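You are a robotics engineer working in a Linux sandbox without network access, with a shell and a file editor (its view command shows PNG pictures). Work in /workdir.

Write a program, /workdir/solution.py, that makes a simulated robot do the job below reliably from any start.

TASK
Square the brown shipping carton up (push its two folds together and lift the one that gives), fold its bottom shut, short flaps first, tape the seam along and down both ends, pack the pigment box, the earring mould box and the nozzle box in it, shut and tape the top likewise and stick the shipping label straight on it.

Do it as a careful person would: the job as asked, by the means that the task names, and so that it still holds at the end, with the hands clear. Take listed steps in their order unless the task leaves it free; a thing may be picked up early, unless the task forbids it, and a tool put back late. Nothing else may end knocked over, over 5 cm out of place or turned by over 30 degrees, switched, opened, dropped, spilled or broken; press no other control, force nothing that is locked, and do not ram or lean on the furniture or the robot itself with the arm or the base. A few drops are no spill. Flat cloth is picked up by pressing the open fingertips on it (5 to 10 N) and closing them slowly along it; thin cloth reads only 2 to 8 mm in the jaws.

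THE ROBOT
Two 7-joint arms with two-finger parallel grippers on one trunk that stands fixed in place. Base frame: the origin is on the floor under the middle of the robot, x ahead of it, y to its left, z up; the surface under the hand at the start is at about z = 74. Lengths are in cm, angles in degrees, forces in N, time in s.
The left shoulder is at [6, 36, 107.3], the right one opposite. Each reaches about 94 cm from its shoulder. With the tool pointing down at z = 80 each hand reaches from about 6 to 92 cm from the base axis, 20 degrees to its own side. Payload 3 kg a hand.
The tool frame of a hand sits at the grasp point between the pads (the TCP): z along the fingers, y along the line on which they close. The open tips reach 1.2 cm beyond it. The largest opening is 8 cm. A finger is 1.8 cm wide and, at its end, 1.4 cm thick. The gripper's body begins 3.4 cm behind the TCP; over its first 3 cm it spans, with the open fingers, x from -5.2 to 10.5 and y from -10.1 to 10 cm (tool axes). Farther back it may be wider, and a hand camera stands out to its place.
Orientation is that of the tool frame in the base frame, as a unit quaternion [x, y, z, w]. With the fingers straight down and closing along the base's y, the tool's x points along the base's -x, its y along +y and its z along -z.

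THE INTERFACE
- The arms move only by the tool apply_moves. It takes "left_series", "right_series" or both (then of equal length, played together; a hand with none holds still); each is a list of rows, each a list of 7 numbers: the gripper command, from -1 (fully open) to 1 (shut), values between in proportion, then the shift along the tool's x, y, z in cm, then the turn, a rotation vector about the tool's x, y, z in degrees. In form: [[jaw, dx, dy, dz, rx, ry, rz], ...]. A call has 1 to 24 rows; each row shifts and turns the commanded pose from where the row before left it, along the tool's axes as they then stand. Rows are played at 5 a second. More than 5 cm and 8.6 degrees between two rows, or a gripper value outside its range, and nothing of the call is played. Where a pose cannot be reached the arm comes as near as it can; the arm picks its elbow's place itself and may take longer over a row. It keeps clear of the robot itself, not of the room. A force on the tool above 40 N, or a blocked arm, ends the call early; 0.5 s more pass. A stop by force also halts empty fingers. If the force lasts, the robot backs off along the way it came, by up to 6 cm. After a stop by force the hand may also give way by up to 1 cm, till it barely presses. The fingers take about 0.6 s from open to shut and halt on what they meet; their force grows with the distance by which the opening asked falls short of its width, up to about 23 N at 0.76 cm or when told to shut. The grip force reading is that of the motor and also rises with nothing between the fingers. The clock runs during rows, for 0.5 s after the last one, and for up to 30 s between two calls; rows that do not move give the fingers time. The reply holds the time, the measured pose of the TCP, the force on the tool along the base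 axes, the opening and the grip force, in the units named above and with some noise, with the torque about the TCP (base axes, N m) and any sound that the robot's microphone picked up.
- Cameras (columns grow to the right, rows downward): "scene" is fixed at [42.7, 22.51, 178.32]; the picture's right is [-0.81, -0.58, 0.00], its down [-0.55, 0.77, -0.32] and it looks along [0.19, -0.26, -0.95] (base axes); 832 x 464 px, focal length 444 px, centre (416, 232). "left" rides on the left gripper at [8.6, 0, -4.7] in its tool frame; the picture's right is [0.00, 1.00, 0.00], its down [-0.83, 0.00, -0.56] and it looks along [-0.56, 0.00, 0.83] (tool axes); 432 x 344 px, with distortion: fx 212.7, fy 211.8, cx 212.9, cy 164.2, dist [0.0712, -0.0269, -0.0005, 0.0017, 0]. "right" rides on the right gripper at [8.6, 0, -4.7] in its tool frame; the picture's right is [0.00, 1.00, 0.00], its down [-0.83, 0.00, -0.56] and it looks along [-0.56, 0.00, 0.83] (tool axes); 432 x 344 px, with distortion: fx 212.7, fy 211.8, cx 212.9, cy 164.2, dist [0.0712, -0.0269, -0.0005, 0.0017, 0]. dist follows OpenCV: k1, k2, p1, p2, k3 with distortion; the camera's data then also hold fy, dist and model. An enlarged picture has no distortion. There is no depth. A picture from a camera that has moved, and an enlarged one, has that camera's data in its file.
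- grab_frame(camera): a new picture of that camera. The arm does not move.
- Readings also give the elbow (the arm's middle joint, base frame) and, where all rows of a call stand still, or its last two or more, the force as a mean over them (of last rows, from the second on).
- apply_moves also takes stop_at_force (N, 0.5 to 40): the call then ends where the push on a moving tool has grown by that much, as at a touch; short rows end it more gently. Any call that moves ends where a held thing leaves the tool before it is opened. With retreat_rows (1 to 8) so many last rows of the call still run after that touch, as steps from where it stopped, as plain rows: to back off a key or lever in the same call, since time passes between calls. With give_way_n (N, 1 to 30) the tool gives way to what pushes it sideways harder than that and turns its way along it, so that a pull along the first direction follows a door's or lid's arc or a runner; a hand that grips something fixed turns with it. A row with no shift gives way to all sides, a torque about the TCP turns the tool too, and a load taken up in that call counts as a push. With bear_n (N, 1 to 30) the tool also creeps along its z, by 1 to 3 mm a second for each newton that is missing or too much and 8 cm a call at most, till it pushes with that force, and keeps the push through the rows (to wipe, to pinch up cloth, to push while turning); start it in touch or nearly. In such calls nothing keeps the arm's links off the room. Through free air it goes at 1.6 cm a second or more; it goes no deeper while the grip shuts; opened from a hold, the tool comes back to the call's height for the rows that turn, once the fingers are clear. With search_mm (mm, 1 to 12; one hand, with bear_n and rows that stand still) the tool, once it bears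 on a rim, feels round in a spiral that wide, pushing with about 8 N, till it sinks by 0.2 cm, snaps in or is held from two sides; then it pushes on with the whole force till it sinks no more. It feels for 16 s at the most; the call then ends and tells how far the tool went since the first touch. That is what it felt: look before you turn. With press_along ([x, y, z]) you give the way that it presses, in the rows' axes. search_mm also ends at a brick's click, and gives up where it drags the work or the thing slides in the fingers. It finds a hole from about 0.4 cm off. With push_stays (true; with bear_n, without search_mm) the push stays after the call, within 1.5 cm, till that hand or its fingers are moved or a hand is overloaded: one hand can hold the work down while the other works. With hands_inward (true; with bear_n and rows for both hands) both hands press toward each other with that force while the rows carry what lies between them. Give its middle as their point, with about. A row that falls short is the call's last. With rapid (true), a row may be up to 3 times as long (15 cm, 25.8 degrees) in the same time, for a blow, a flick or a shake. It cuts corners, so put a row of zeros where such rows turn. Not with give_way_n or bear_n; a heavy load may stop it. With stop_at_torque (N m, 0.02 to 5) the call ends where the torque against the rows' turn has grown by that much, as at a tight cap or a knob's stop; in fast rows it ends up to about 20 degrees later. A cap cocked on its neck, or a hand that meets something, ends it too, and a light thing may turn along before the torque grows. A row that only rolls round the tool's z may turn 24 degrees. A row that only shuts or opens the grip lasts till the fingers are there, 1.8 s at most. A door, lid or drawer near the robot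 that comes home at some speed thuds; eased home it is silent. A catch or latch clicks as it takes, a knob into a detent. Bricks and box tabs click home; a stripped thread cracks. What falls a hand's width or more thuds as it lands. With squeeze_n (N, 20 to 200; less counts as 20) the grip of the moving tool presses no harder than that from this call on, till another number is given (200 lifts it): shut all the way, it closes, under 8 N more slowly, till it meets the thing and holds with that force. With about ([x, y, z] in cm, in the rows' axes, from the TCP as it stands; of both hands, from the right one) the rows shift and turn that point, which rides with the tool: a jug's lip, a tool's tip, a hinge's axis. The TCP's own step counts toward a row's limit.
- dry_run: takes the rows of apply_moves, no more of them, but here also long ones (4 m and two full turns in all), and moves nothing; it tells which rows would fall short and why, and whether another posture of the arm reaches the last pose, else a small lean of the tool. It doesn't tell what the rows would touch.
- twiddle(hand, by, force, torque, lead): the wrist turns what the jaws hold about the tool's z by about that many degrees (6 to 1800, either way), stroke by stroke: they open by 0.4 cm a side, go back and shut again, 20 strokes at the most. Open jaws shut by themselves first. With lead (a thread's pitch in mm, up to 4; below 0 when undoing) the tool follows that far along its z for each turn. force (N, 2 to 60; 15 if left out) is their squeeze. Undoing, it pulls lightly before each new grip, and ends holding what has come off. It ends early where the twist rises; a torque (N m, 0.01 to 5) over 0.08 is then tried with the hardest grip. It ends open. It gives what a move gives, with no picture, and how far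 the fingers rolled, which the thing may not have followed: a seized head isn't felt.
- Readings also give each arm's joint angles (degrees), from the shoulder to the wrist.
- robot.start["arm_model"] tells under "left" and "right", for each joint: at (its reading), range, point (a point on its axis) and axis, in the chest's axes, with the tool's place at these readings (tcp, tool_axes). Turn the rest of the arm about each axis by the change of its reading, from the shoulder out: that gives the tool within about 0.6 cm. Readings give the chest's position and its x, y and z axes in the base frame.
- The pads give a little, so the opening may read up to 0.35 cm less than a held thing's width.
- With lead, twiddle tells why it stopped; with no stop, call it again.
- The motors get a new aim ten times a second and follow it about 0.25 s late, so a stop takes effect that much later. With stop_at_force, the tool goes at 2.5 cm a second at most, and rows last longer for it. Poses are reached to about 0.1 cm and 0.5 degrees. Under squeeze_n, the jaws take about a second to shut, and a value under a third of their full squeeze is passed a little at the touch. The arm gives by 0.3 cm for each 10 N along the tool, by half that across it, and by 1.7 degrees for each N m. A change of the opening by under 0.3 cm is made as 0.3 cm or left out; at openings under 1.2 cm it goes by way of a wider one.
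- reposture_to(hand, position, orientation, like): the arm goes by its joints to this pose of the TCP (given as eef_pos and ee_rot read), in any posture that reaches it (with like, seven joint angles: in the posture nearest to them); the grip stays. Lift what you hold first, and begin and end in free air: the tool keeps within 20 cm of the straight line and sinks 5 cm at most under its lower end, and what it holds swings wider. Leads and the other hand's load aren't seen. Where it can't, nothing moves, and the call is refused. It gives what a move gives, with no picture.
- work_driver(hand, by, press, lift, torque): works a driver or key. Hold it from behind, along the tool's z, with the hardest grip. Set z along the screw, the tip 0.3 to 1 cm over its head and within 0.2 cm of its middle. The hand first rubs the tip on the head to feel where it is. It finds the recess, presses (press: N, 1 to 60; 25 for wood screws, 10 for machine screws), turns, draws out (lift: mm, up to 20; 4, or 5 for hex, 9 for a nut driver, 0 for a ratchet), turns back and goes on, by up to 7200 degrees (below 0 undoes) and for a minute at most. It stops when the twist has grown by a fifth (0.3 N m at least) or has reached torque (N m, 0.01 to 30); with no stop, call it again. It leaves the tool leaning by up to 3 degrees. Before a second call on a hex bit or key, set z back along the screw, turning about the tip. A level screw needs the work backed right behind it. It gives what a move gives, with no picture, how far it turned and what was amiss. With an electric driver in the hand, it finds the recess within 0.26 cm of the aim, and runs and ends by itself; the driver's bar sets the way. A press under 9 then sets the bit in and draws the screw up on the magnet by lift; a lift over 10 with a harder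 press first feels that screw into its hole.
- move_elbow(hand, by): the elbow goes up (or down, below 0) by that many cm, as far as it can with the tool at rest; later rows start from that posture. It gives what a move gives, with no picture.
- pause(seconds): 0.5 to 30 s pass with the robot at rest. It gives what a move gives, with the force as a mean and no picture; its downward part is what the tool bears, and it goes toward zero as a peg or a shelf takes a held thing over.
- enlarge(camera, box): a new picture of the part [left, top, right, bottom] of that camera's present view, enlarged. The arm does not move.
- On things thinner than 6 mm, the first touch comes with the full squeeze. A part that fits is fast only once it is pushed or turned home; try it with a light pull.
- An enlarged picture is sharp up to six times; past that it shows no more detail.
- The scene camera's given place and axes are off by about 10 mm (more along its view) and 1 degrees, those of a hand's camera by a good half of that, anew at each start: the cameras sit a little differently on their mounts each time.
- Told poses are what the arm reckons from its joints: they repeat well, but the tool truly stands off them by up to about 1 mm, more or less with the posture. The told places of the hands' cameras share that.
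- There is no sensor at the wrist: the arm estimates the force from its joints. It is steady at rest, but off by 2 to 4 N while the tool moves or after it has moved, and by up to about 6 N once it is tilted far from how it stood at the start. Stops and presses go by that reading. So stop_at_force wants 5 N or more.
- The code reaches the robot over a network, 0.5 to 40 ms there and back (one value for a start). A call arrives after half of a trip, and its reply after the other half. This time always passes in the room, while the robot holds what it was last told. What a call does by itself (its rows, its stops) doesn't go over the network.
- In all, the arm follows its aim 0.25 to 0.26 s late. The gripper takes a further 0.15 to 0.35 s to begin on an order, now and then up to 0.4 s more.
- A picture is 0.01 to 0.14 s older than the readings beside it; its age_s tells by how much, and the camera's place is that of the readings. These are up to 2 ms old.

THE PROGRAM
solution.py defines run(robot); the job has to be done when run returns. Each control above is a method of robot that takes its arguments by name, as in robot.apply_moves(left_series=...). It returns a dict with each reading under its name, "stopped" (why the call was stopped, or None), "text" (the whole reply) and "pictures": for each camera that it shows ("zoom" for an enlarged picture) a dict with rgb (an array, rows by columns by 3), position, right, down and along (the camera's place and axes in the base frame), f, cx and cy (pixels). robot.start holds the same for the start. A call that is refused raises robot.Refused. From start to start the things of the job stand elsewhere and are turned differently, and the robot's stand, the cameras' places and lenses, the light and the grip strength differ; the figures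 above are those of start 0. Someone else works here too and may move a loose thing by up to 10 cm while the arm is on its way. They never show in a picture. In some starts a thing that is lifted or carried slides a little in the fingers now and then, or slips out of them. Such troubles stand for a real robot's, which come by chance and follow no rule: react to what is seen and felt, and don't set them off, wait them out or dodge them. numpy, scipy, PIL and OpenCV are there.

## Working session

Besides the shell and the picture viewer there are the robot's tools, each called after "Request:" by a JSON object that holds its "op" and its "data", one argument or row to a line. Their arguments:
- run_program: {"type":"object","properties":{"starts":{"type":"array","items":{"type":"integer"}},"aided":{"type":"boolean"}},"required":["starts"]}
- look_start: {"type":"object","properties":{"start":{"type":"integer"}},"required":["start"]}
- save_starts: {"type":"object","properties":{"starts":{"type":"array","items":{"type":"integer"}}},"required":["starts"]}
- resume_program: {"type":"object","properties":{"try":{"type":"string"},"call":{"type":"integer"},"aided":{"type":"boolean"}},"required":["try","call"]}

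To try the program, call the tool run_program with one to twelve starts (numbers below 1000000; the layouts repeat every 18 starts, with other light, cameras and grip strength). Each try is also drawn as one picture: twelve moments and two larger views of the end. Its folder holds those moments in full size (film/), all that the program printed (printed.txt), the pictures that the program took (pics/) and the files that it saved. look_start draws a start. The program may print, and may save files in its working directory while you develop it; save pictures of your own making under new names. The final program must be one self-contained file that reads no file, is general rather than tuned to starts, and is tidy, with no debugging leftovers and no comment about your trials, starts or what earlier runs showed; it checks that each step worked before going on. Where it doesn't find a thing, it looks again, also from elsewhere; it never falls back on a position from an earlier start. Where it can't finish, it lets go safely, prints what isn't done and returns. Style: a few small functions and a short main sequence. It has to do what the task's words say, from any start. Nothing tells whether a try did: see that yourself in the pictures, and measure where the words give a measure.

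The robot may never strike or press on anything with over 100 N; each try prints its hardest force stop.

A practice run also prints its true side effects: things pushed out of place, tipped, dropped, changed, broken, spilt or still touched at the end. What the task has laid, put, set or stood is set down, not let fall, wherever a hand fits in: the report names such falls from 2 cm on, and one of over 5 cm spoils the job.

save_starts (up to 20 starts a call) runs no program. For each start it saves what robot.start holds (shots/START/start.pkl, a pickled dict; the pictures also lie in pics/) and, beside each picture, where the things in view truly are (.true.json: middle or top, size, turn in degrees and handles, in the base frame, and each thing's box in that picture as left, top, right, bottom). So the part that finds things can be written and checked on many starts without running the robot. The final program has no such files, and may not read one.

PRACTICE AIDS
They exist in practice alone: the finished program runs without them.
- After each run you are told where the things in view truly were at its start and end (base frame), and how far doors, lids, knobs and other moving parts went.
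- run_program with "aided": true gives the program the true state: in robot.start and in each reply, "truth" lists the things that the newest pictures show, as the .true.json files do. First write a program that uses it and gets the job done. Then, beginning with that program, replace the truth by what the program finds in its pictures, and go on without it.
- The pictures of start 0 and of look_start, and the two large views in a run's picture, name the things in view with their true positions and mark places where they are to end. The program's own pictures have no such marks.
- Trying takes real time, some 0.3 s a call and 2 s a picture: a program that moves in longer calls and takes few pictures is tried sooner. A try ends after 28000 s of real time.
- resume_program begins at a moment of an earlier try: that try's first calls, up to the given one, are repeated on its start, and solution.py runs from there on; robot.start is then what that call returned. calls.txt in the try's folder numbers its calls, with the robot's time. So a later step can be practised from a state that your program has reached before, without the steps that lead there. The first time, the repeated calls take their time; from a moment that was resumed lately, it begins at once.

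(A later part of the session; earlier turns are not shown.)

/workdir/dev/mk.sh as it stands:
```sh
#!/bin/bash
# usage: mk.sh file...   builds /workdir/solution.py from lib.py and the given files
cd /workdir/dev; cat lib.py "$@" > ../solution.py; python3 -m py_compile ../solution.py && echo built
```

```bash
cd /workdir && cat dev/hook.py && cat src/mk.sh && wc -l src/*.py
```

```text
# ---- dev hooks
import pickle, os, time, traceback
np.set_printoptions(precision=2, suppress=True, linewidth=220)
DEV = dict(truth={}, n=0, calls=0, stop=None, first=0, state=None, tries=2)
_print = print
def log(*a): _print(*a, file=open('log.txt', 'a'))
def print(*a): _print(*a); log(*a)
class Spy:
    def __init__(self, r): self._r = r; DEV['calls'] = (DEV['state'] or {}).get('call', 0); self.start = r.start; self.Refused = r.Refused
    def __getattr__(self, name):
        f = getattr(self._r, name)
        def call(**k):
            r = f(**k); DEV['calls'] += 1
            for t in r.get('truth', []): DEV['truth'][t['name'].replace('brown shipping ', '')] = t
            if name in ('apply_moves', 'reposture_to'):
                import inspect
                where = [f'{x.function}:{x.lineno}' for x in inspect.stack(0)[1:6] if x.function not in ('play', 'move', '<genexpr>', 'call', 'roll')][0]
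                F = ' '.join(f"{h[0]}{np.round(r[h + '_ft_force']).astype(int)}" for h in HANDS if np.linalg.norm(r[h + '_ft_force']) > 4.5)
                odd = [l[:230] for l in r['text'].split('\n') if 'heard' in l or 'reach' in l or 'stopped' in l.lower() or 'held back' in l]
                big = max(np.linalg.norm(r[h + '_ft_force']) for h in HANDS) > 27
                if 'lay_tape' in where or 'gun' in where or 'measure' in where or 'tape_seam' in where: F = F if big else ''
                if F or odd and odd != ['heard: rip'] and odd != ['heard: rip, rip']: log('   .', DEV['calls'], where, F, *odd)
                _print(DEV['calls'], where, *[' '.join('%d' % x for x in r[h + '_joint angles']) + ' |' for h in HANDS], file=open('joints.txt', 'a'))
                for t in r.get('truth', []):
                    for h in HANDS:
                        if t['name'] in BOXES and 2 < r[h + '_finger_gap'] < 6.5 and np.linalg.norm(np.array(t['centre']) - r[h + '_eef_pos']) < 9:
                            log('     roller held', DEV['calls'], where, t['name'][:7], Rotation.from_quat(r[h + '_ee_rot']).as_matrix().T @ (np.array(t['centre']) - r[h + '_eef_pos']), 'z %.1f' % (t['centre'][2] - TABLE), 'g', r[h + '_finger_gap'])
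                if DEV.get('grip') is not None and 'lay_tape' in where:
                    p = Rotation.from_quat(r['right_ee_rot']).as_matrix(); g = DEV['grip']; c = DEV['bench'].carton; w = np.array(r['right_eef_pos']) + p @ (g.at + g.axes @ ROLLER) - rim(c) - .18 * Z
                    log('     roller', DEV['calls'], c.axes @ w, 'F', np.round(c.axes @ r['right_ft_force'], 1), 'T%.2f' % (c.axes[1] @ r['right_wrist_torque']), 'g%.2f' % r['right_finger_gap'], *re.findall('heard: (.*)', r['text']))
            return r
        return call
def overlay(view, solids):
    im = np.clip(view.rgb * 150, 0, 255).astype(np.uint8); im[~view.known] //= 2
    d = [view.project(s) for s in solids]; w, n = outline(d)
    for p in w @ np.vstack(d):
        if abs(p).max() < 5000: cv2.circle(im, tuple(np.int32(np.round(p))), 0, (0, 0, 255), -1)
    if im.shape[1] > 500:
        c = np.clip(np.vstack(d).mean(0), [216, 172], [616, 292]).astype(int); im = im[c[1] - 172:c[1] + 172, c[0] - 216:c[0] + 216]
    return im[..., ::-1]
_fit = fit
def fit(views, colour, shapes, start, spread):
    v, q = _fit(views, colour, shapes, start, spread); DEV.setdefault('q', []).append(q); return v, q
def true_place(thing):
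    T = DEV['truth']
    if thing.name == 'carton':
        c = T.get('carton')
        if not c: return None
        if thing.parts is lying_carton: return np.array([*c['centre'][:2], c['yaw']])
        n = heading(c['yaw'] + 90); p = np.array(c['centre'])
        return min((np.array([*(p + sg * 7.18 * n)[:2], c['yaw']]) for sg in (1, -1)), key=lambda a: np.linalg.norm(a[:2] - thing.place[:2]))
    t = T.get({'tape gun': 'red tape gun', 'label': 'shipping label'}.get(thing.name, thing.name))
    return t and np.array([*t['centre'][:2], t['yaw']])
_locate = locate
def locate(thing, views, **k):
    DEV['q'] = []; ok = _locate(thing, views, **k); DEV['n'] += 1; t = true_place(thing)
    e = '' if t is None else np.r_[thing.place[:2] - t[:2], (thing.place[2] - t[2] + 45) % 90 - 45]
    ang = ' '.join(f"{''.join(w[0] for w in n.split()[1:]).upper()}={x['now']:.0f}" for n, x in sorted(DEV['truth'].items()) if 'now' in x and n.startswith('carton') and abs(x['now']) > 3 and abs(x['now'] - 90) > 2.5) if thing.name == 'carton' else ''
    log('  L%d' % DEV['n'], thing.name[:7], 'q%.2f' % max(DEV['q']), np.round(thing.place).astype(int), 'err', e, ang)
    cv2.imwrite('L%03d.jpg' % DEV['n'], np.hstack([overlay(v, thing.solids()) for v in views]))
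    return ok
_measure_grip = measure_grip
def measure_grip(bench):
    views = []; old = bench.view
    bench.view = lambda *a: views.append(old(*a)) or views[-1]
    try: g = _measure_grip(bench)
    finally: del bench.view
    p = bench.arms.pose('right'); DEV['n'] += 1
    cv2.imwrite('L%03d.jpg' % DEV['n'], np.hstack([overlay(v, [p.at + (g.at + x @ g.axes.T) @ p.axes.T for x in [gun_handle(-4.05)]]) for v in views]))
    t = DEV['truth'].get('red tape gun'); tr = ''
    if t and 'handles' in t:
        cen = p.axes.T @ (np.array(t['centre']) - p.at); d = cen - p.axes.T @ (np.array(t['handles'][0]) - p.at); a = unit(d * [1, 0, 1]); tr = cen + 14.15 * a - 5.05 * Y
    log('  L%d grip q%.2f roller' % (DEV['n'], DEV['q'][-1]), g.at + g.axes @ ROLLER, 'true', tr); DEV['grip'] = g
    return g
_seen = seen_inside
def seen_inside(bench, box, camera):
    ns = np.nansum; got = []
    np.nansum = lambda a: got.append(ns(a)) or got[-1]
    try: r = _seen(bench, box, camera)
    finally: np.nansum = ns
    log('  inside', box.name[:7], camera, '%.1f' % got[-1]); return r
_shows = View.shows
def shows(self, colour, points):
    r = _shows(self, colour, points)
    if colour == 'card': log('  flap' if np.nanmean(r) < .97 else '     roller flap', np.round(r, 1))
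    return r
View.shows = shows
def dump(bench):
    return dict(label=bench.label_grip, whites={k: v.tolist() for k, v in bench.whites.items()}, errors={k: np.round(v, 3).tolist() for k, v in bench.errors.items()}, first=np.round(bench.first_middle, 2).tolist(), model=bench.carton.parts.__name__, home=None if bench.gun_home is None else bench.gun_home.place.tolist(),
                places={t.name: np.round(t.place, 2).tolist() for t in (bench.carton, bench.gun, bench.label, *bench.boxes)})
def load(bench, st):
    bench.errors = {k: np.array(v) for k, v in st['errors'].items()}; bench.first_middle = np.array(st['first']); bench.carton.parts = globals()[st['model']]
    bench.label_grip = st.get('label'); bench.waiting_gap['left'] = 0 if bench.label_grip else 8; bench.whites = {k: np.array(v) for k, v in st.get('whites', {}).items()}
    bench.gun_home = Thing('', 'red', tape_gun, st.get('home') or st['places']['tape gun'])
    if 'label feeder' in st['places']: f = np.array(st['places']['label feeder']); st['places']['label'] = f - 4 * heading(f[2])
    bench.boxes = [b for b in bench.boxes if b.name in st['places']]
    for t in (bench.carton, bench.gun, bench.label, *bench.boxes): t.place = np.array(st['places'][t.name])
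def run(robot):
    import json
    bench = Bench(Spy(robot))
    DEV['bench'] = bench
    if DEV['state']: load(bench, DEV['state'])
    for i, (title, step, *args) in list(enumerate(STEPS))[DEV['first']:DEV['stop']]:
        log('==', i, title, 'call', DEV['calls'], 't %.0f' % bench.arms.readings['time_s'])
        if i: json.dump(dict(dump(bench), call=DEV['calls']), open('state%02d.json' % i, 'w'))
        if not attempt(bench, title, step, *args) and 'aside' not in title: print('FAILED', title); break
    else:
        json.dump(dict(dump(bench), call=DEV['calls']), open('state%02d.json' % (i + 1), 'w')); print('FINISHED', DEV['calls'])
    if DEV['stop'] is None: let_go(bench)
#!/bin/bash
# mk.sh            : final build
# mk.sh 'python'   : dev build with hooks and that line appended
cd /workdir/src; cat [0-9]*.py > ../solution.py
if [ $# -gt 0 ]; then cat ../dev/hook.py >> ../solution.py; echo "$1" >> ../solution.py; fi
python3 -m py_compile ../solution.py && wc -l ../solution.py; python3 -m pyflakes ../solution.py 2>/dev/null | grep -v "unused\|redefinition" | head
  192 src/10_geometry.py
  127 src/20_motion.py
  293 src/30_vision.py
   99 src/40_bench.py
  300 src/50_steps.py
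  234 src/60_tape.py
  224 src/70_pack.py
   61 src/90_main.py
 1530 total
```

```bash
cd /workdir && cat src/60_tape.py
```

```text
# ------------------------------------------------------------------------------------ taping

def gun_grip(slip=np.zeros(6)):
    """The gun's pose in the tool frame, once it has slipped by this shift and turn."""
    axes = leaning(-X, 17.6).T @ turned(slip[3:])
    return Pose(axes @ (slip[:3] - HANDLE), axes, 0)


def holding(grip, point, place, axes):
    """The hand's pose that brings this point of the gun to the place, with the gun along these axes."""
    tool = axes @ grip.axes.T
    return Pose(place - axes @ point - tool @ grip.at, tool, 0)


def roller_at(carton, grip, ahead, up, tilt):
    """The roller over the seam, measured from the middle of the top, with the gun's nose tilted from straight down."""
    far, left, _ = carton.axes
    nose = sin(tilt) * far - cos(tilt) * Z
    place = rim(carton) + ahead * far + (CARD / 2 + up) * Z
    return holding(grip, ROLLER, place, np.column_stack([nose, np.cross(nose, left), -left]))


def over_gun(gun, grip, up):
    return holding(grip, np.zeros(3), gun.at + up * Z, gun.axes.T)


def by_end(gun, height, spin=0):
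    """The fingers round the end of the handle."""
    end = gun.solids()[0][:8].mean(0) * (X + Y) + 2.3 * gun.axes[0]
    return Pose(end + (TABLE + height) * Z, leaning(-gun.axes[0]) @ turned(spin * Z), 0)


def room_at(gun, cloud, shift=0):
    """The room for the hand that takes the gun as it lies, or that far from there."""
    pose = over_gun(gun, gun_grip(), 0) if gun.parts is tape_gun else by_end(gun, 3.9)
    return access(cloud, 'right', shifted(pose, shift))


def off_home(bench):
    return np.linalg.norm(bench.gun.solids()[0] - bench.gun_home.solids()[0], axis=1).max()


def tip_gun_over(bench, cloud):
    """Push a gun that stands on its edge onto its side; a level push would only slide it."""
    gun = bench.gun
    foot = gun.solids()[1].mean(0) * (X + Y) + TABLE * Z
    way = choose([gun.axes[1], -gun.axes[1]], lambda side: cloud.query(foot + 9 * side + 3 * Z)[0], 7)
    axes = leaning(-way, 25) if way[1] > 0 else leaning(way, -25)
    path = [touching(foot + ahead * way + up * Z, axes, 0) for ahead, up in ((-7, 6), (0, 11.3), (3, 11))]
    bench.arms.travel(right=path[0])
    bench.arms.move(1, 4, right=path[1:])


def draw_gun_clear(bench, cloud):
    """Put the fingertips on the tape roll and slide the gun to where the hand has room, homeward if it can be."""
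    arms, gun = bench.arms, bench.gun

    def on_roll(lean, side, up=0):
        middle = np.array([3.7, 0.88 if gun.parts is tape_gun else -2.65, 5.5 + up + 0.9 * sin(abs(lean))])
        return touching(gun.at + middle @ gun.axes, leaning(heading(side), lean), 2.5)

    def room(pull):
        swept = np.vstack([solid + part * pull for solid in gun.solids() for part in (0.5, 1)])
        return min(room_at(gun, cloud, pull), cloud.query(swept)[0].min() - 1)
    pulls = [length * heading(angle) for length in (5, 8, 11) for angle in range(0, 360, 20)]
    pull = choose(sorted(pulls, key=lambda pull: np.linalg.norm(gun.at + pull - bench.gun_home.at)), room)
    ways = itertools.product((20, -35, -45), range(0, 360, 15))
    way = choose(ways, lambda way: access(cloud, 'right', on_roll(*way)), 3)
    arms.travel(right=above('right', on_roll(*way), 12))
    arms.move(2, right=on_roll(*way, 1))
    arms.move(0.6, right=[on_roll(*way, -0.45), *(shifted(on_roll(*way, up), pull) for up in (-0.45, 2))])


def turn_gun_up(bench, cloud):
    """Lift the gun by the end of its handle, spin it the right side up and lay it down nose first."""
    arms, gun = bench.arms, bench.gun

    def hanging(lying, nose, tilt, spin=0, up=0):
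        at = by_end(lying, 28.8 * cos(tilt) + 3.2 * sin(tilt) + up).at + (nose - 30 * sin(tilt)) * lying.axes[0]
        return Pose(at, leaning(-lying.axes[0], 28) @ turned(spin * Z), 0)
    arms.travel(right=above('right', by_end(gun, 0), 16)._replace(gap=5))
    bench.confirm(gun, 'right')
    grasp = choose([by_end(gun, height) for height in (2.3, 3.2, 3.9)], lambda pose: margin(cloud, right=[pose]), 0.3)
    arms.move(1.5, 1, right=grasp._replace(gap=5))
    require(arms.grip('right', 0, squeeze_n=200) > 1.2, 'the gun is not in the fingers')
    goal = bench.gun_home if np.linalg.norm(gun.at - bench.gun_home.at) < 20 else gun
    nose = choose(range(26, 7, -2), lambda ahead: spare_reach('right', hanging(goal, ahead, 0)))
    lifted, spun = hanging(gun, 10, 0, 0, 7), hanging(goal, nose, 0, 180, 7)
    arms.move(1.5, right=[drawn_in('right', lifted), drawn_in('right', spun)])
    arms.move(1.5, 1, right=[*(hanging(goal, nose, tilt, 180) for tilt in (0, 20, 35, 50, 65)), by_end(goal, 3.8, 180)])
    arms.grip('right', 5)


def find_gun(bench):
    """Find the gun, and see to it that it lies the right side up with room for the hand."""
    taller = [solid + 2.5 * Z for solid in bench.carton.solids()]       # the forearm comes low in the taping posture
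    gun, cloud = bench.gun, bench.obstacles(*taller, but=bench.gun)
    for _ in range(TRIES):
        bench.find(gun, 42)
        if (gun.colour, gun.parts) in ON_EDGE:
            tip_gun_over(bench, cloud)
        elif room_at(gun, cloud) < min(room_at(bench.gun_home, cloud), 0) - 0.5:
            draw_gun_clear(bench, cloud)
        elif gun.parts is not tape_gun:
            turn_gun_up(bench, cloud)
        else:
            return
    raise Trouble('the gun does not come to lie right')


def take_gun(bench):
    arms, gun = bench.arms, bench.gun
    find_gun(bench)
    arms.reposture('right', raised('right', over_gun(gun, gun_grip(), 14)), TAPING)
    arms.travel(right=over_gun(gun, gun_grip(), 14)._replace(gap=4.5))
    bench.confirm(gun, 'right')
    if off_home(bench) < 1.5:
        bench.gun_home.place = gun.place.copy()
    arms.move(right=over_gun(gun, gun_grip(), 3)._replace(gap=4.5))
    arms.move(1, 1, right=over_gun(gun, gun_grip(), 0)._replace(gap=4.5))
    require(arms.grip('right', 0, squeeze_n=200) > 1.2, 'the gun is not in the fingers')


def lay_gun_down(bench, grip):
    arms, gun = bench.arms, bench.gun
    gun.place = bench.gun_home.place.copy()
    arms.move(2, right=shifted(arms.aim['right'], 8 * Z))
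    bench.park('left')
    arms.move(right=[over_gun(gun, grip, 32), over_gun(gun, grip, 2)])
    arms.move(0.5, 2, right=over_gun(gun, grip, 0))
    arms.grip('right', 4.5)


def measure_grip(bench):
    """How the gun really sits in the right hand, from two views of its handle."""
    hand, views = bench.arms.pose('right'), []

    def beside(turn):
        return viewpoint(hand.at + 2 * Z, heading(bench.carton.place[2] + turn), 29, 18)
    first = choose(range(75, 116, 5), lambda turn: spare_reach('left', beside(turn)))
    for turn in (first, first + 40):
        bench.arms.move(hold=2, left=beside(turn))
        views.append(bench.view('left', bench.gun, ['left']))

    def shapes(slip, view):
        grip = gun_grip(slip)
        return [view.project(hand.at + (grip.at + gun_handle(-4.05) @ grip.axes.T) @ hand.axes.T)]
    slip, quality = fit(views, 'red', shapes, np.zeros(6), [1, 0.02, 0.15, 0.1, 0.5, 0.1])
    require(quality > 0.5, 'the gun is not seen in the hand')
    return gun_grip(slip)


def lay_tape(bench, grip):
    """Roll the tape up the far wall, along the seam and down the near wall, and tear it off.

    The arm and the fingers give where the roller presses, so their readings tell where the card really is.
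    """
    arms, carton = bench.arms, bench.carton

    def top(ahead, aside, up):
        return rim(carton) + np.array([ahead, aside, CARD / 2 + up]) @ carton.axes

    def roll(step, *stations):
        arms.move(step, 2, right=[roller_at(carton, grip, *station) for station in stations])
        hand = arms.pose('right')
        return carton.axes @ (hand.at + hand.axes @ (grip.at + grip.axes @ ROLLER) - top(0, 0, 0))

    def on_seam(aside, up):
        return touching(top(-5.2, aside, up), leaning(heading(carton.place[2] + 135), 15), 7.2)

    def on_edge(aside, up):
        return touching(top(0, aside, up), leaning(carton.axes[1], 30), 5.2, TIP + 0.9 * X)
    arms.move(left=on_seam(12, 14))
    bench.confirm(carton, 'left', 'scene')
    roll(3, (13.5, -3.8, 10))
    arms.settle('right')
    arms.move(left=[on_seam(3, 8.5), on_seam(0, 6.5)])
    arms.move(0.7, 2, left=on_seam(0, -0.7))
    carton.place[4:] = 90
    require(bench.look(carton, 'left', 'scene', within=2, turns=(-4, 0, 4)), 'the seam is out of sight')
    arms.sounds.clear()
    carton.place[:2] += (roll(0.5, (13.5, -3.8, 10), (10.7, -3.8, 10))[0] - 11.4) * carton.axes[0, :2]
    roll(0.5, (10.7, -3.8, 10), (10.7, -1, 10))
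    require('rip' in arms.sounds, 'the tape did not take')
    height = roll(0.5, *[(10.2 + 0.5 * cos(angle), sin(angle) - 0.2, 10) for angle in (0, 30, 60, 90)], (6, 0.8, 10))[2]
    grip = shifted(grip, (height - 1.2) * grip.axes[:, 0])
    arms.move(1, left=shifted(arms.aim['left'], 1.7 * Z))
    arms.move(left=[shifted(on_seam(8, 6), -3 * carton.axes[0]), on_edge(14, 6), on_edge(6.5, 3)])
    arms.move(0.7, 2, left=on_edge(6.5, -0.8))
    roll(1, *[(-9.7, 0.8, tilt) for tilt in range(10, 55, 4)])
    height = roll(0.3, (-10.5, 0.9, 54), (-11.6, 0.7, 54), (-12.3, 0, 54), (-12.4, -1.5, 54))[2]
    require(height < -0.7, 'the roller is caught on the rim')
    heard, gap = len(arms.sounds), arms.pose('right').gap
    for wall in np.arange(-11, -9.4, 0.25):
        roll(0.3, (wall, -1.5, 54))
        if arms.pose('right').gap > gap + 0.045:
            break
    roll(0.4, (wall, -3, 54))
    require('snap' not in arms.sounds, 'the tape tore too soon')
    for tilt in range(54, 29, -4):
        if arms.sounds[-1] != 'snap':
            roll(0.4, (wall, -4.6, tilt))
    require('snap' in arms.sounds, 'the tape did not tear off')
    roll(1.5, (-13.5, -4.6, 38), (-16, 0, 30))
    require('rip' in arms.sounds[heard:], 'no tape ran down the near wall')


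def tape_seam(bench):
    arms, carton, grip = bench.arms, bench.carton, gun_grip()
    turn_to(bench, facing(carton.at))
    take_gun(bench)
    try:
        arms.rise('right')
        arms.move(3, right=roller_at(carton, grip, 14, 8, 10))
        for joints in np.linspace(arms.readings['right_joint angles'], TAPING, 4)[1:]:
            arms.reposture('right', roller_at(carton, grip, 14, 8, 10), joints.tolist())
        grip = measure_grip(bench)
        lay_tape(bench, grip)
    finally:
        with contextlib.suppress(Trouble):
            require(arms.holds('right'), 'the gun has dropped')
            lay_gun_down(bench, grip)
    require(min(bench.watch(left=89, right=89, far=89, near=89)[:2]) > 65, 'the tape does not hold the flaps')


def put_gun_back(bench):
    find_gun(bench)
    if off_home(bench) > 3.5:
        take_gun(bench)
        lay_gun_down(bench, gun_grip())
        find_gun(bench)
    require(off_home(bench) <= 3.5, 'the gun is not in its place')
```

```bash
cd /workdir && cat src/90_main.py src/20_motion.py
```

```text
# ----------------------------------------------------------------------------------- the job

def put_down(arms):
    """Lower what a hand holds until it rests on something, and open the fingers."""
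    for hand, pose in arms.aim.items():
        if arms.holds(hand) and arms.grip(hand, 0) > 1.2:
            with contextlib.suppress(Trouble):
                arms.move(1, stop_at_force=8, **{hand: shifted(pose, (TABLE + 2 - pose.at[2]) * Z)})
            arms.grip(hand, arms.pose(hand).gap + 1.5)


def back_off(arms):
    arms.move(1, **{hand: shifted(pose, -2 * pose.axes[:, 2]) for hand, pose in arms.aim.items()})


def let_go(bench):
    bench.arms.settle(*HANDS)
    for action, arguments in ((put_down, [bench.arms]), (back_off, [bench.arms]), (bench.park, HANDS)):
        try:
            action(*arguments)
        except Exception as trouble:
            print('While letting go:', trouble)


def attempt(bench, title, step, *arguments):
    for number in range(TRIES):
        try:
            if number and step is not survey:
                bench.watch()
            step(bench, *arguments)
            return True
        except Exception as trouble:
            print(f'Trying to {title}: {trouble}')
            let_go(bench)
    return False


def shutting(end):
    return [(f'open the long {end} flaps out', spread_long_flaps)] * (end == 'bottom') + [
        (f'fold the far {end} flap', fold_short_flap, 'far'), (f'fold the near {end} flap', fold_short_flap, 'near'),
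        (f'fold the long {end} flaps', fold_long_flaps), (f'tape the {end}', tape_seam), CAN_WAIT]


CAN_WAIT = ('put the tape gun aside', put_gun_back)
STEPS = [('find the things', survey), ('square the carton up', square_up), ('stand it up', stand_on_top_flaps),
         ('turn it lengthwise', bring_to_work_place), *shutting('bottom'), ('turn it over', turn_over),
         ('open the long top flaps out', spread_long_flaps), ('pack the pigment box', pack, 'pigment box', -1),
         ('pack the earring mould box', pack, 'earring mould box', 1), ('pack the nozzle box', pack, 'nozzle box', -1),
         ('bring the carton back', bring_to_work_place), *shutting('top'),
         ('take the label', take_label), ('stick the label on', stick_label), ('see it sit straight', check_label),
         ('put the tape gun back', put_gun_back)]


def run(robot):
    bench = Bench(robot)
    undone = list(itertools.dropwhile(lambda step: attempt(bench, *step) or step is CAN_WAIT, STEPS))
    bench.waiting_gap['left'] = 8
    let_go(bench)
    print('Not done: ' + ', '.join(step[0] for step in undone) if undone else 'Done.')

# ------------------------------------------------------------------------------------ motion

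def blend(hand, first, last):
    """Tool axes on the way between two poses, never twisting through the wrist's dead zone."""
    turn = turn_of(first.axes.T @ last.axes)
    if flat(first) or flat(last) or np.linalg.norm(turn) < 15:
        return lambda part: first.axes @ turned(part * turn)

    def axes_at(part, start=attitude(hand, first)[0], end=attitude(hand, last)[0]):
        now = start + part * (end - start)
        return turned(now * [1, 1, 0]) @ leaning(heading(now[2]))
    return axes_at


class Arms:
    """Moves the hands through poses in the base frame and keeps the latest readings."""

    def __init__(self, robot):
        self.robot, self.readings, self.sounds = robot, robot.start, []
        self.aim = {hand: self.pose(hand) for hand in HANDS}

    def pose(self, hand):
        axes = Rotation.from_quat(self.readings[hand + '_ee_rot']).as_matrix()
        return Pose(np.array(self.readings[hand + '_eef_pos']), axes, self.readings[hand + '_finger_gap'])

    def holds(self, hand):
        return self.aim[hand].gap == 0 and self.pose(hand).gap > 1.2

    def contorted(self, hand):
        return flat(self.pose(hand)) or abs(self.readings[hand + '_joint angles'][2]) > 50

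    def settle(self, *hands):
        """Take the measured pose as the one from which the next rows count."""
        for hand in hands:
            self.aim[hand] = self.pose(hand)._replace(gap=self.aim[hand].gap)

    def note(self, reply):
        self.readings = reply
        for line in re.findall('heard: (.*)', reply['text']):
            self.sounds += re.findall(r'\w+', line)

    def wait(self, seconds):
        self.note(self.robot.pause(seconds=seconds))

    def move(self, step=4.0, hold=0, left=None, right=None, **options):
        """Lead the hands in step through their poses, and rest at the end for so many rows."""
        ways = {hand: [self.aim[hand]] + ([way] if isinstance(way, Pose) else list(way))
                for hand, way in zip(HANDS, (left, right)) if way is not None}
        paths = {hand: [] for hand in ways}
        for i in range(1, max(map(len, ways.values()), default=0)):
            legs = {hand: (way[min(i - 1, len(way) - 1)], way[min(i, len(way) - 1)]) for hand, way in ways.items()}
            axes = {hand: blend(hand, a, b) for hand, (a, b) in legs.items()}
            swing = max(np.linalg.norm(turn_of(at(part).T @ at(part + 0.1)))
                        for at in axes.values() for part in (0, 0.45, 0.9)) * 10
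            length = max(np.linalg.norm(b.at - a.at) for a, b in legs.values())
            count = max(1, int(np.ceil(max(length / step, swing / 7.5) - 1e-6)))
            for hand, (a, b) in legs.items():
                paths[hand] += [Pose(a.at + part * (b.at - a.at), axes[hand](part), b.gap)
                                for part in np.arange(1, count + 1) / count]
        paths = {hand: path + path[-1:] * hold for hand, path in paths.items()}
        while any(paths.values()):
            played = self.play({hand: path[:24] for hand, path in paths.items()}, options)
            paths = {hand: path[played:] for hand, path in paths.items()}

    def play(self, paths, options):
        """Send one call; gives the number of rows played, since a row that falls a little short ends it."""
        series = {}
        for hand, path in paths.items():
            series[hand + '_series'] = [
                [float(np.clip(1 - b.gap / 4, -1, 1)), *map(float, a.axes.T @ (b.at - a.at)),
                 *map(float, turn_of(a.axes.T @ b.axes))] for a, b in zip([self.aim[hand]] + path, path)]
        self.note(self.robot.apply_moves(**series, **options))
        stopped = self.readings['stopped']
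        short = dict(re.findall(r'(\w+) hand out of reach\D*(\d+)', self.readings['text']))
        played = min(map(int, short.values()), default=24)
        self.aim.update({hand: path[:played][-1] for hand, path in paths.items()})
        misses = [np.linalg.norm(self.pose(hand).at - self.aim[hand].at) for hand in short]
        self.settle(*(paths if stopped else short))
        require(not stopped, f'a move was stopped: {stopped}')
        require(max(misses, default=0) < 0.95, 'a hand could not get where it had to')
        return played

    def grip(self, hand, gap, **options):
        self.move(**{hand: self.aim[hand]._replace(gap=gap)}, hold=4, **options)
        return self.pose(hand).gap

    def rise(self, *hands):
        self.move(**{hand: raised(hand, self.aim[hand]) for hand in hands if self.aim[hand].at[2] < SAFE - 3})

    def travel(self, **goals):
        """Go up, across and down to these poses."""
        self.rise(*goals)
        self.move(hold=1, **{hand: [raised(hand, pose), pose] for hand, pose in goals.items()})
        self.settle(*goals)

    def reposture(self, hand, pose, like):
        """Go by the joints to a pose in free air, in the posture nearest to these angles."""
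        require(self.pose(hand).at[2] > SAFE - 10, f'the {hand} hand does not come free')
        self.note(self.robot.reposture_to(hand=hand, position=pose.at.tolist(), like=like,
                                          orientation=Rotation.from_matrix(pose.axes).as_quat().tolist()))
        self.settle(hand)

    def retire(self, **goals):
        """Travel to poses in free air and take the usual posture there, with the elbow up."""
        if_possible = contextlib.suppress(Trouble, self.robot.Refused)
        for _ in range(8):
            with if_possible:
                self.rise(*goals)
        with if_possible:
            for hand in filter(self.contorted, goals):
                self.reposture(hand, goals[hand], UPRIGHT)
        with if_possible:
            self.travel(**goals)
        for hand, pose in goals.items():
            self.reposture(hand, pose, UPRIGHT)


def both(pairs):
    """A list of (left, right) poses as the arguments of Arms.move."""
    return dict(zip(HANDS, map(list, zip(*pairs))))


def viewpoint(target, side, distance, slope):
    """The pose from which a hand's camera looks down at the target from that side."""
    return touching(target + distance * (cos(slope) * side + sin(slope) * Z), leaning(side, 56 - slope), 8, CAMERA)
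```

```bash
cd /workdir && sed -i 's/^def locate(thing, views, \*\*k):/def locate(thing, views, *a, **k):/; s/ok = _locate(thing, views, \*\*k)/ok = _locate(thing, views, *a, **k)/' dev/hook.py && grep -n "def locate\|_locate(" dev/hook.py && src/mk.sh "TRIES=5" && grep -n "TRIES" src/*.py && cat src/40_bench.py && cat dev/sum.py
```

```text
57:def locate(thing, views, *a, **k):
58:    DEV['q'] = []; ok = _locate(thing, views, *a, **k); DEV['n'] += 1; t = true_place(thing)
1642 ../solution.py
src/10_geometry.py:28:TRIES = 6
src/60_tape.py:100:    for _ in range(TRIES):
src/90_main.py:28:    for number in range(TRIES):


class Bench:
    """The arms, the things on the table and the ways to look at them."""

    def __init__(self, robot):
        self.robot, self.arms = robot, Arms(robot)
        self.errors, self.whites = {camera: np.zeros(6) for camera in CAMERAS}, {}
        self.gun = Thing('tape gun', 'red', tape_gun, other_ways=[UPSIDE_DOWN, *ON_EDGE], rest=GUN_HEAD)
        self.carton = Thing('carton', 'card', lying_carton, (58, 0, -90, FLAT))
        self.label = Thing('label', 'white', cuboid(*LABEL, 7.55, 7.45), (60, 25, 0), rest=FEEDER_TOP)
        self.boxes = [Thing(name, colour, cuboid(length, width, height),
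                            other_ways=[(colour, cuboid(length, height, width))])
                      for name, (colour, (length, width, height)) in BOXES.items()]
        self.waiting_gap = {hand: 8 for hand in HANDS}
        self.filled = {-1: 0.8, 1: 0.8}     # the height to which the carton's near and far ends are packed
        self.first_middle = self.gun_home = self.label_grip = None

    def obstacles(self, *solids, but=None):
        """A point cloud of these solids and of the small things on the table."""
        things = [thing for thing in (self.gun, self.label, *self.boxes) if thing is not but]
        return point_cloud([*solids, *(solid for thing in things for solid in thing.bulk())])

    def view(self, camera, thing, arms=HANDS):
        """A new picture in which to look for the thing, without these arms or whatever else is before it."""
        reply = self.robot.grab_frame(camera=camera)
        hidden = [] if thing is self.gun else [([self.gun.solids()[1].mean(0)], [6.5])]
        covers = self.carton.solids() if thing in self.boxes else []
        for hand in arms:
            pose, elbow = self.arms.pose(hand), self.arms.readings[hand + '_elbow']
            centres, radii, _ = arm_spheres(hand, pose)
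            hidden.append((centres[:-5], radii[:-5]))
            if self.arms.holds(hand):
                covers.append(block((-5, -2.6, 0), (5, 2.6, 4), pose.at, pose.axes.T))
            if camera != hand:
                hidden += [(np.linspace(elbow, end, 6), [8] * 6) for end in (centres[-5], SHOULDER[hand])]
        view = View(reply['pictures'][camera], self.errors[camera], self.whites.get(camera, np.full(3, 0.7)),
                    [*map(np.concatenate, zip(*hidden))])
        self.whites.setdefault(camera, view.white)
        view.hide(covers, TABLE + 4.5)
        return view

    def look(self, thing, *cameras, **limits):
        return locate(thing, [self.view(camera, thing) for camera in cameras], **limits)

    def confirm(self, thing, *cameras):
        """Measure the thing once more from close by, before it is touched."""
        before = thing.place[:3].copy()
        if not self.look(thing, *cameras):
            self.find(thing)
            raise Trouble(f'the {thing.name} was out of sight')
        require(np.all(abs(thing.place[:3] - before) < [1.5, 1.5, 10]), f'the {thing.name} has moved')

    def parked(self, hand):
        """Out of the scene camera's view of the table, and off the wall on the left."""
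        return Pose(np.array([32, 48 * SIDE[hand] - 4, 108]), leaning(-X), self.waiting_gap[hand])

    def park(self, *hands):
        away = {hand: self.parked(hand) for hand in hands
                if np.linalg.norm(self.arms.pose(hand).at - self.parked(hand).at) > 3}
        if away:
            self.arms.retire(**away)

    def lookout(self, hand, target, turn=0):
        """Go to the steepest view of the target within reach, turned that far from the shoulder's side."""
        side, cloud = bearing(SHOULDER[hand] - target), self.obstacles()
        options = [viewpoint(target, heading(side + part * turn), distance, slope)
                   for part, distance, slope in ((1, 37, 58), (1, 40, 51), (0.7, 43, 45), (0.5, 48, 38))]
        self.arms.travel(**{hand: choose(options, lambda pose: margin(cloud, **{hand: [pose]}), 2)})

    def find(self, thing, within=55):
        """Search the table with one camera after the other, until one sees the thing clearly or all agree on it."""
        self.park(*HANDS)
        views, turns = [], range(-176, 181, 8) if thing is self.gun else range(-88, 89, 8)
        for camera in ('scene', 'right', 'left'):
            if camera in HANDS:
                self.lookout(camera, thing.at, -50 * SIDE[camera])
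            views.append(self.view(camera, thing))
            self.park(*HANDS)
            if locate(thing, views[-1:], 0.72, within=within, turns=turns):
                return
        require(locate(thing, views, within=within, turns=turns), f'the {thing.name} is not to be seen')

    def stand_back(self, *hands):
        """Take the hands to where they see the carton from its sides."""
        middle = self.carton.at + 10 * Z
        sides = {hand: unit((46 - middle[0]) * X + 30 * SIDE[hand] * Y) for hand in hands}
        self.arms.retire(**{hand: viewpoint(middle, side, 47, 43)._replace(gap=self.waiting_gap[hand])
                            for hand, side in sides.items()})

    def watch(self, **flaps):
        """Measure the carton, whose flaps may now stand at these angles; gives the angles seen."""
        expected = self.carton.place.copy()
        expected[[FLAPS[name] for name in flaps]] = list(flaps.values())
        self.stand_back(*HANDS)
        if not self.look(self.carton, *CAMERAS, expected=expected):
            self.carton.place = expected
            self.find(self.carton, 25)
        return [self.carton.place[FLAPS[name]] for name in flaps]
"""sum.py RUNPREFIX... : the notable lines of the logs"""
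import sys, glob, re
for pre in sys.argv[1:]:
  for f in sorted(glob.glob(f'/workdir/runs/{pre}*/log.txt')):
    print('#####', f.split('/')[-2]); head = ''; places = []
    for l in open(f):
        l = l.rstrip(); show = False
        if l.startswith('=='): head = l; continue
        if l.startswith('     roller'): continue
        m = re.match(r'  L\d+ (.*?) q([\d.]+) (\[.*?\]) err (\[.*?\])?', l)
        if m:
            e = [float(x) for x in m[4][1:-1].split()] if m[4] else [0, 0, 0]
            show = (float(m[2]) < 0.6 and not (m[1] == 'label' and float(m[2]) < .3)) or (max(map(abs, e[:2])) > (1.2 if 'label f' in l else 0.6) or abs(e[2]) > 3.5) and not re.match(r'  L[12] ', l) and float(m[2]) > .3
            if m[1] == 'carton':
                p = [int(x) for x in m[3][1:-1].split()][:3]
                if not places or max(abs(a - b) for a, b in zip(p, places[-1][1])) > 3: places.append((head.split()[1], p))
        elif ' grip q' in l:
            a, b = [[float(x) for x in t.split()] for t in re.findall(r'\[(.*?)\]', l)] + [[0, 0, 0]] * ('true [' not in l); show = max(abs(x - y) for x, y in zip(a, b)) > .5 or float(re.search(r'q([\d.]+)', l)[1]) < .6
        elif l.startswith('   .'):
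            F = [sum(float(x) ** 2 for x in t.split()) ** .5 for t in re.findall(r'[lr]\[(.*?)\]', l)]
            show = max(F, default=0) > 19 or 'stopped' in l or 'thud' in l or 'held back' in l or ('reach' in l and 'travel:' not in l) or 'crack' in l
        elif l.startswith('  inside'): show = 2 < float(l.split()[-1]) < 16
        else: show = True
        if show:
            if head and head != globals().get('shown'): print(head); shown = head
            print(re.sub(r' out of reach, approached as far as the arm can: row \d+|\(1 is at the shoulder\)|\(the readings are from after the stop\)|; the commanded.*', '', l)[:210])
    print('carton', ' '.join(f'{s}:{p}' for s, p in places).replace(', ', ','))
```

Request:
{"op": "run_program", "data": {
  "starts": [401,407,410],
  "aided": true
}}

```text
start 401: the program ran to its end; ended at 1202 s after 684 calls; force stops 5, the hardest at 76 N; side effects: pigment box was let fall 3 cm into its place; picture: runs/133_start401/film.png
truly, at the start (base frame, cm): brown shipping carton middle [61.3, -16.0, 74.2], turned -76.0 degrees; pigment box middle [81.1, -18.5, 75.7], turned 82.0 degrees; brown shipping carton inside top [57.0, -17.0, 81.3], turned -76.0 degrees; earring mould box middle [82.5, -31.9, 75.5], turned -84.0 degrees; nozzle box middle [86.0, -8.7, 75.4], turned -24.0 degrees; shipping label middle [68.2, 28.3, 81.5], turned -77.0 degrees; brown shipping carton back bottom flap middle [56.2, -31.6, 75.1], turned to 0.0 degrees (shut 90.0, open 0.0); brown shipping carton back wall middle [64.6, -29.6, 75.1], turned to 178.0 degrees (shut 90.0, open 0.0); brown shipping carton back top flap middle [73.0, -27.6, 75.1], turned to 0.0 degrees (shut 90.0, open 0.0); brown shipping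 carton front bottom flap middle [52.9, -18.0, 74.2], turned to 0.0 degrees (shut 90.0, open 0.0); brown shipping carton left bottom flap middle [52.6, -15.0, 74.8], turned to 0.0 degrees (shut 90.0, open 0.0); brown shipping carton left wall middle [60.6, -13.1, 74.8], turned to 2.0 degrees (shut 90.0, open 0.0); brown shipping carton front top flap middle [69.7, -14.0, 74.2], turned to 0.0 degrees (shut 90.0, open 0.0); brown shipping carton left top flap middle [68.6, -11.1, 74.8], turned to 0.0 degrees (shut 90.0, open 0.0)
truly, at the end (base frame, cm): brown shipping carton middle [58.4, -9.8, 79.2], turned 10.0 degrees; shipping label middle [56.1, -13.6, 84.5], turned -80.0 degrees
truly, parts that move: brown shipping carton back bottom flap turns from 90 (shut) to 0 (open) degrees: 0 at the start, -95.7 to 90.8 on the way, 90 at the end; brown shipping carton back wall turns from 90 (shut) to 0 (open) degrees: 178 at the start, 45 to 178 on the way, 91.3 at the end; brown shipping carton back top flap turns from 90 (shut) to 0 (open) degrees: 0 at the start, -94.4 to 90.7 on the way, 90.2 at the end; brown shipping carton front bottom flap turns from 90 (shut) to 0 (open) degrees: 0 at the start, -94.7 to 90.3 on the way, 90 at the end; brown shipping carton left bottom flap turns from 90 (shut) to 0 (open) degrees: 0 at the start, 0 to 110 on the way, 89.7 at the end; brown shipping carton left wall turns from 90 (shut) to 0 (open) degrees: 2 at the start, 2 to 135 on the way, 88.7 at the end; brown shipping carton front top flap turns from 90 (shut) to 0 (open) degrees: 0 at the start, -94.8 to 90.3 on the way, 90.3 at the end; brown shipping carton left top flap turns from 90 (shut) to 0 (open) degrees: 0 at the start, -0.2 to 110.3 on the way, 89.9 at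 the end
Trying to put the tape gun aside: a move was stopped: stopped in row 23 (right hand): the force on the tool passed its limit at 48 N (the readings are from after the stop); the commanded pose is now the measured one
Trying to put the tape gun aside: a move was stopped: stopped in row 23 (right hand): the force on the tool passed its limit at 63 N (the readings are from after the stop); the commanded pose is now the measured one
Trying to put the tape gun aside: a move was stopped: stopped in row 23 (right hand): the force on the tool passed its limit at 51 N (the readings are from after the stop); the commanded pose is now the measured one
Trying to put the tape gun aside: a move was stopped: stopped in row 23 (right hand): the force on the tool passed its limit at 55 N (the readings are from after the stop); the commanded pose is now the measured one
Trying to put the tape gun aside: a move was stopped: stopped in row 23 (right hand): the force on the tool passed its limit at 76 N (the readings are from after the stop); the commanded pose is now the measured one
FINISHED 683

start 407: the program ran to its end; ended at 1530 s after 872 calls; force stops 0; side effects: pigment box was let fall 3 cm into its place; picture: runs/133_start407/film.png
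truly, at the start (base frame, cm): brown shipping carton middle [57.2, -11.0, 74.2], turned -97.0 degrees; pigment box middle [76.7, -22.2, 75.7], turned -69.0 degrees; brown shipping carton inside top [52.7, -10.5, 81.3], turned -97.0 degrees; earring mould box middle [76.1, -34.2, 75.5], turned -130.0 degrees; nozzle box middle [79.0, -3.1, 75.4], turned -31.0 degrees; shipping label middle [67.0, 37.0, 81.5], turned -117.0 degrees; brown shipping carton back bottom flap middle [46.8, -23.8, 75.1], turned to 0.0 degrees (shut 90.0, open 0.0); brown shipping carton back wall middle [55.4, -24.9, 75.1], turned to 178.0 degrees (shut 90.0, open 0.0); red tape gun middle [61.5, 15.8, 76.9], turned 8.0 degrees; brown shipping carton back top flap middle [63.9, -26.0, 75.1], turned to 0.0 degrees (shut 90.0, open 0.0); brown shipping carton front bottom flap middle [48.6, -9.9, 74.2], turned to 0.0 degrees (shut 90.0, open 0.0); brown shipping carton left bottom flap middle [49.4, -7.0, 74.8], turned to 0.0 degrees (shut 90.0, open 0.0); brown shipping carton left wall middle [57.5, -8.1, 74.8], turned to 2.0 degrees (shut 90.0, open 0.0); brown shipping carton front top flap middle [65.7, -12.1, 74.2], turned to 0.0 degrees (shut 90.0, open 0.0); label feeder middle [70.2, 35.4, 77.7], turned -117.0 degrees; brown shipping carton left top flap middle [65.7, -9.1, 74.8], turned to 0.0 degrees (shut 90.0, open 0.0)
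truly, at the end (base frame, cm): brown shipping carton middle [53.7, -15.4, 79.2], turned 18.0 degrees; shipping label middle [52.2, -19.8, 84.5], turned -72.0 degrees; brown shipping carton left top flap middle [49.8, -24.1, 83.9], turned to 89.9 degrees (shut 90.0, open 0.0); brown shipping carton left wall middle [46.4, -25.3, 79.2], turned to 88.3 degrees (shut 90.0, open 0.0); brown shipping carton back top flap middle [57.4, -25.5, 84.3], turned to 90.2 degrees (shut 90.0, open 0.0)
truly, parts that move: brown shipping carton back bottom flap turns from 90 (shut) to 0 (open) degrees: 0 at the start, -95 to 90.7 on the way, 90 at the end; brown shipping carton back wall turns from 90 (shut) to 0 (open) degrees: 178 at the start, 45 to 178 on the way, 91.7 at the end; brown shipping carton back top flap turns from 90 (shut) to 0 (open) degrees: 0 at the start, -94.7 to 90.7 on the way, 90.2 at the end; brown shipping carton front bottom flap turns from 90 (shut) to 0 (open) degrees: 0 at the start, -94.7 to 90.3 on the way, 90 at the end; brown shipping carton left bottom flap turns from 90 (shut) to 0 (open) degrees: 0 at the start, 0 to 110.1 on the way, 89.7 at the end; brown shipping carton left wall turns from 90 (shut) to 0 (open) degrees: 2 at the start, 2 to 135 on the way, 88.3 at the end; brown shipping carton front top flap turns from 90 (shut) to 0 (open) degrees: 0 at the start, -94.3 to 90.3 on the way, 90.2 at the end; brown shipping carton left top flap turns from 90 (shut) to 0 (open) degrees: 0 at the start, -0.2 to 109.6 on the way, 89.9 at the end
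Trying to tape the bottom: the tape did not take
Trying to tape the bottom: a move was stopped: stopped in row 6 (right hand): the held thing left the tool; the commanded pose is now the measured one
Trying to tape the bottom: a move was stopped: stopped in row 4 (right hand): the held thing left the tool; the commanded pose is now the measured one
Trying to put the tape gun aside: the tape gun is not to be seen
Trying to put the tape gun aside: a hand could not get where it had to
Trying to put the tape gun aside: the tape gun is not to be seen
Trying to put the tape gun aside: the tape gun is not to be seen
Trying to put the tape gun aside: the tape gun is not to be seen
Trying to pack the nozzle box: the nozzle box was out of sight
Trying to tape the top: the tape gun is not to be seen
FINISHED 871

start 410: the program ran to its end; ended at 934 s after 563 calls; force stops 1, the hardest at 40 N; side effects: pigment box was let fall 3 cm into its place; picture: runs/133_start410/film.png
truly, at the start (base frame, cm): brown shipping carton middle [63.2, -21.3, 74.2], turned -108.0 degrees; pigment box middle [82.6, -34.3, 75.7], turned 45.0 degrees; brown shipping carton inside top [58.9, -19.9, 81.3], turned -108.0 degrees; earring mould box middle [77.8, -49.0, 75.5], turned 125.0 degrees; nozzle box middle [86.5, -12.1, 75.4], turned -35.0 degrees; shipping label middle [71.4, 24.3, 81.5], turned -67.0 degrees; brown shipping carton back bottom flap middle [50.7, -32.0, 75.1], turned to 0.0 degrees (shut 90.0, open 0.0); brown shipping carton back wall middle [58.9, -34.6, 75.1], turned to 178.0 degrees (shut 90.0, open 0.0); brown shipping carton back top flap middle [67.2, -37.3, 75.1], turned to 0.0 degrees (shut 90.0, open 0.0); red tape gun middle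 [69.0, 6.6, 76.9], turned 11.0 degrees; brown shipping carton front bottom flap middle [55.0, -18.7, 74.2], turned to 0.0 degrees (shut 90.0, open 0.0); brown shipping carton left bottom flap middle [56.2, -15.9, 74.8], turned to 0.0 degrees (shut 90.0, open 0.0); brown shipping carton left wall middle [64.1, -18.4, 74.8], turned to 2.0 degrees (shut 90.0, open 0.0); label feeder middle [74.7, 25.8, 77.7], turned -67.0 degrees; brown shipping carton front top flap middle [71.4, -23.9, 74.2], turned to 0.0 degrees (shut 90.0, open 0.0); brown shipping carton left top flap middle [72.0, -20.9, 74.8], turned to 0.0 degrees (shut 90.0, open 0.0)
truly, at the end (base frame, cm): brown shipping carton middle [55.7, -13.2, 79.2], turned 17.0 degrees; shipping label middle [54.5, -17.5, 84.5], turned -74.0 degrees; brown shipping carton left top flap middle [51.7, -21.9, 83.9], turned to 89.9 degrees (shut 90.0, open 0.0)
truly, parts that move: brown shipping carton back bottom flap turns from 90 (shut) to 0 (open) degrees: 0 at the start, -94.4 to 90.8 on the way, 90 at the end; brown shipping carton back wall turns from 90 (shut) to 0 (open) degrees: 178 at the start, 45 to 178 on the way, 91.5 at the end; brown shipping carton back top flap turns from 90 (shut) to 0 (open) degrees: 0 at the start, -95.3 to 90.7 on the way, 90.2 at the end; brown shipping carton front bottom flap turns from 90 (shut) to 0 (open) degrees: 0 at the start, -95.2 to 90.3 on the way, 90 at the end; brown shipping carton left bottom flap turns from 90 (shut) to 0 (open) degrees: 0 at the start, 0 to 109.6 on the way, 89.7 at the end; brown shipping carton left wall turns from 90 (shut) to 0 (open) degrees: 2 at the start, 2 to 135 on the way, 88.5 at the end; brown shipping carton front top flap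 turns from 90 (shut) to 0 (open) degrees: 0 at the start, -93.9 to 90.3 on the way, 90.3 at the end; brown shipping carton left top flap turns from 90 (shut) to 0 (open) degrees: 0 at the start, -0.3 to 109.7 on the way, 89.9 at the end
Trying to take the label: a move was stopped: stopped in row 2 (left hand): the force on the tool passed its limit at 40 N (the readings are from after the stop); the commanded pose is now the measured one
FINISHED 562
```

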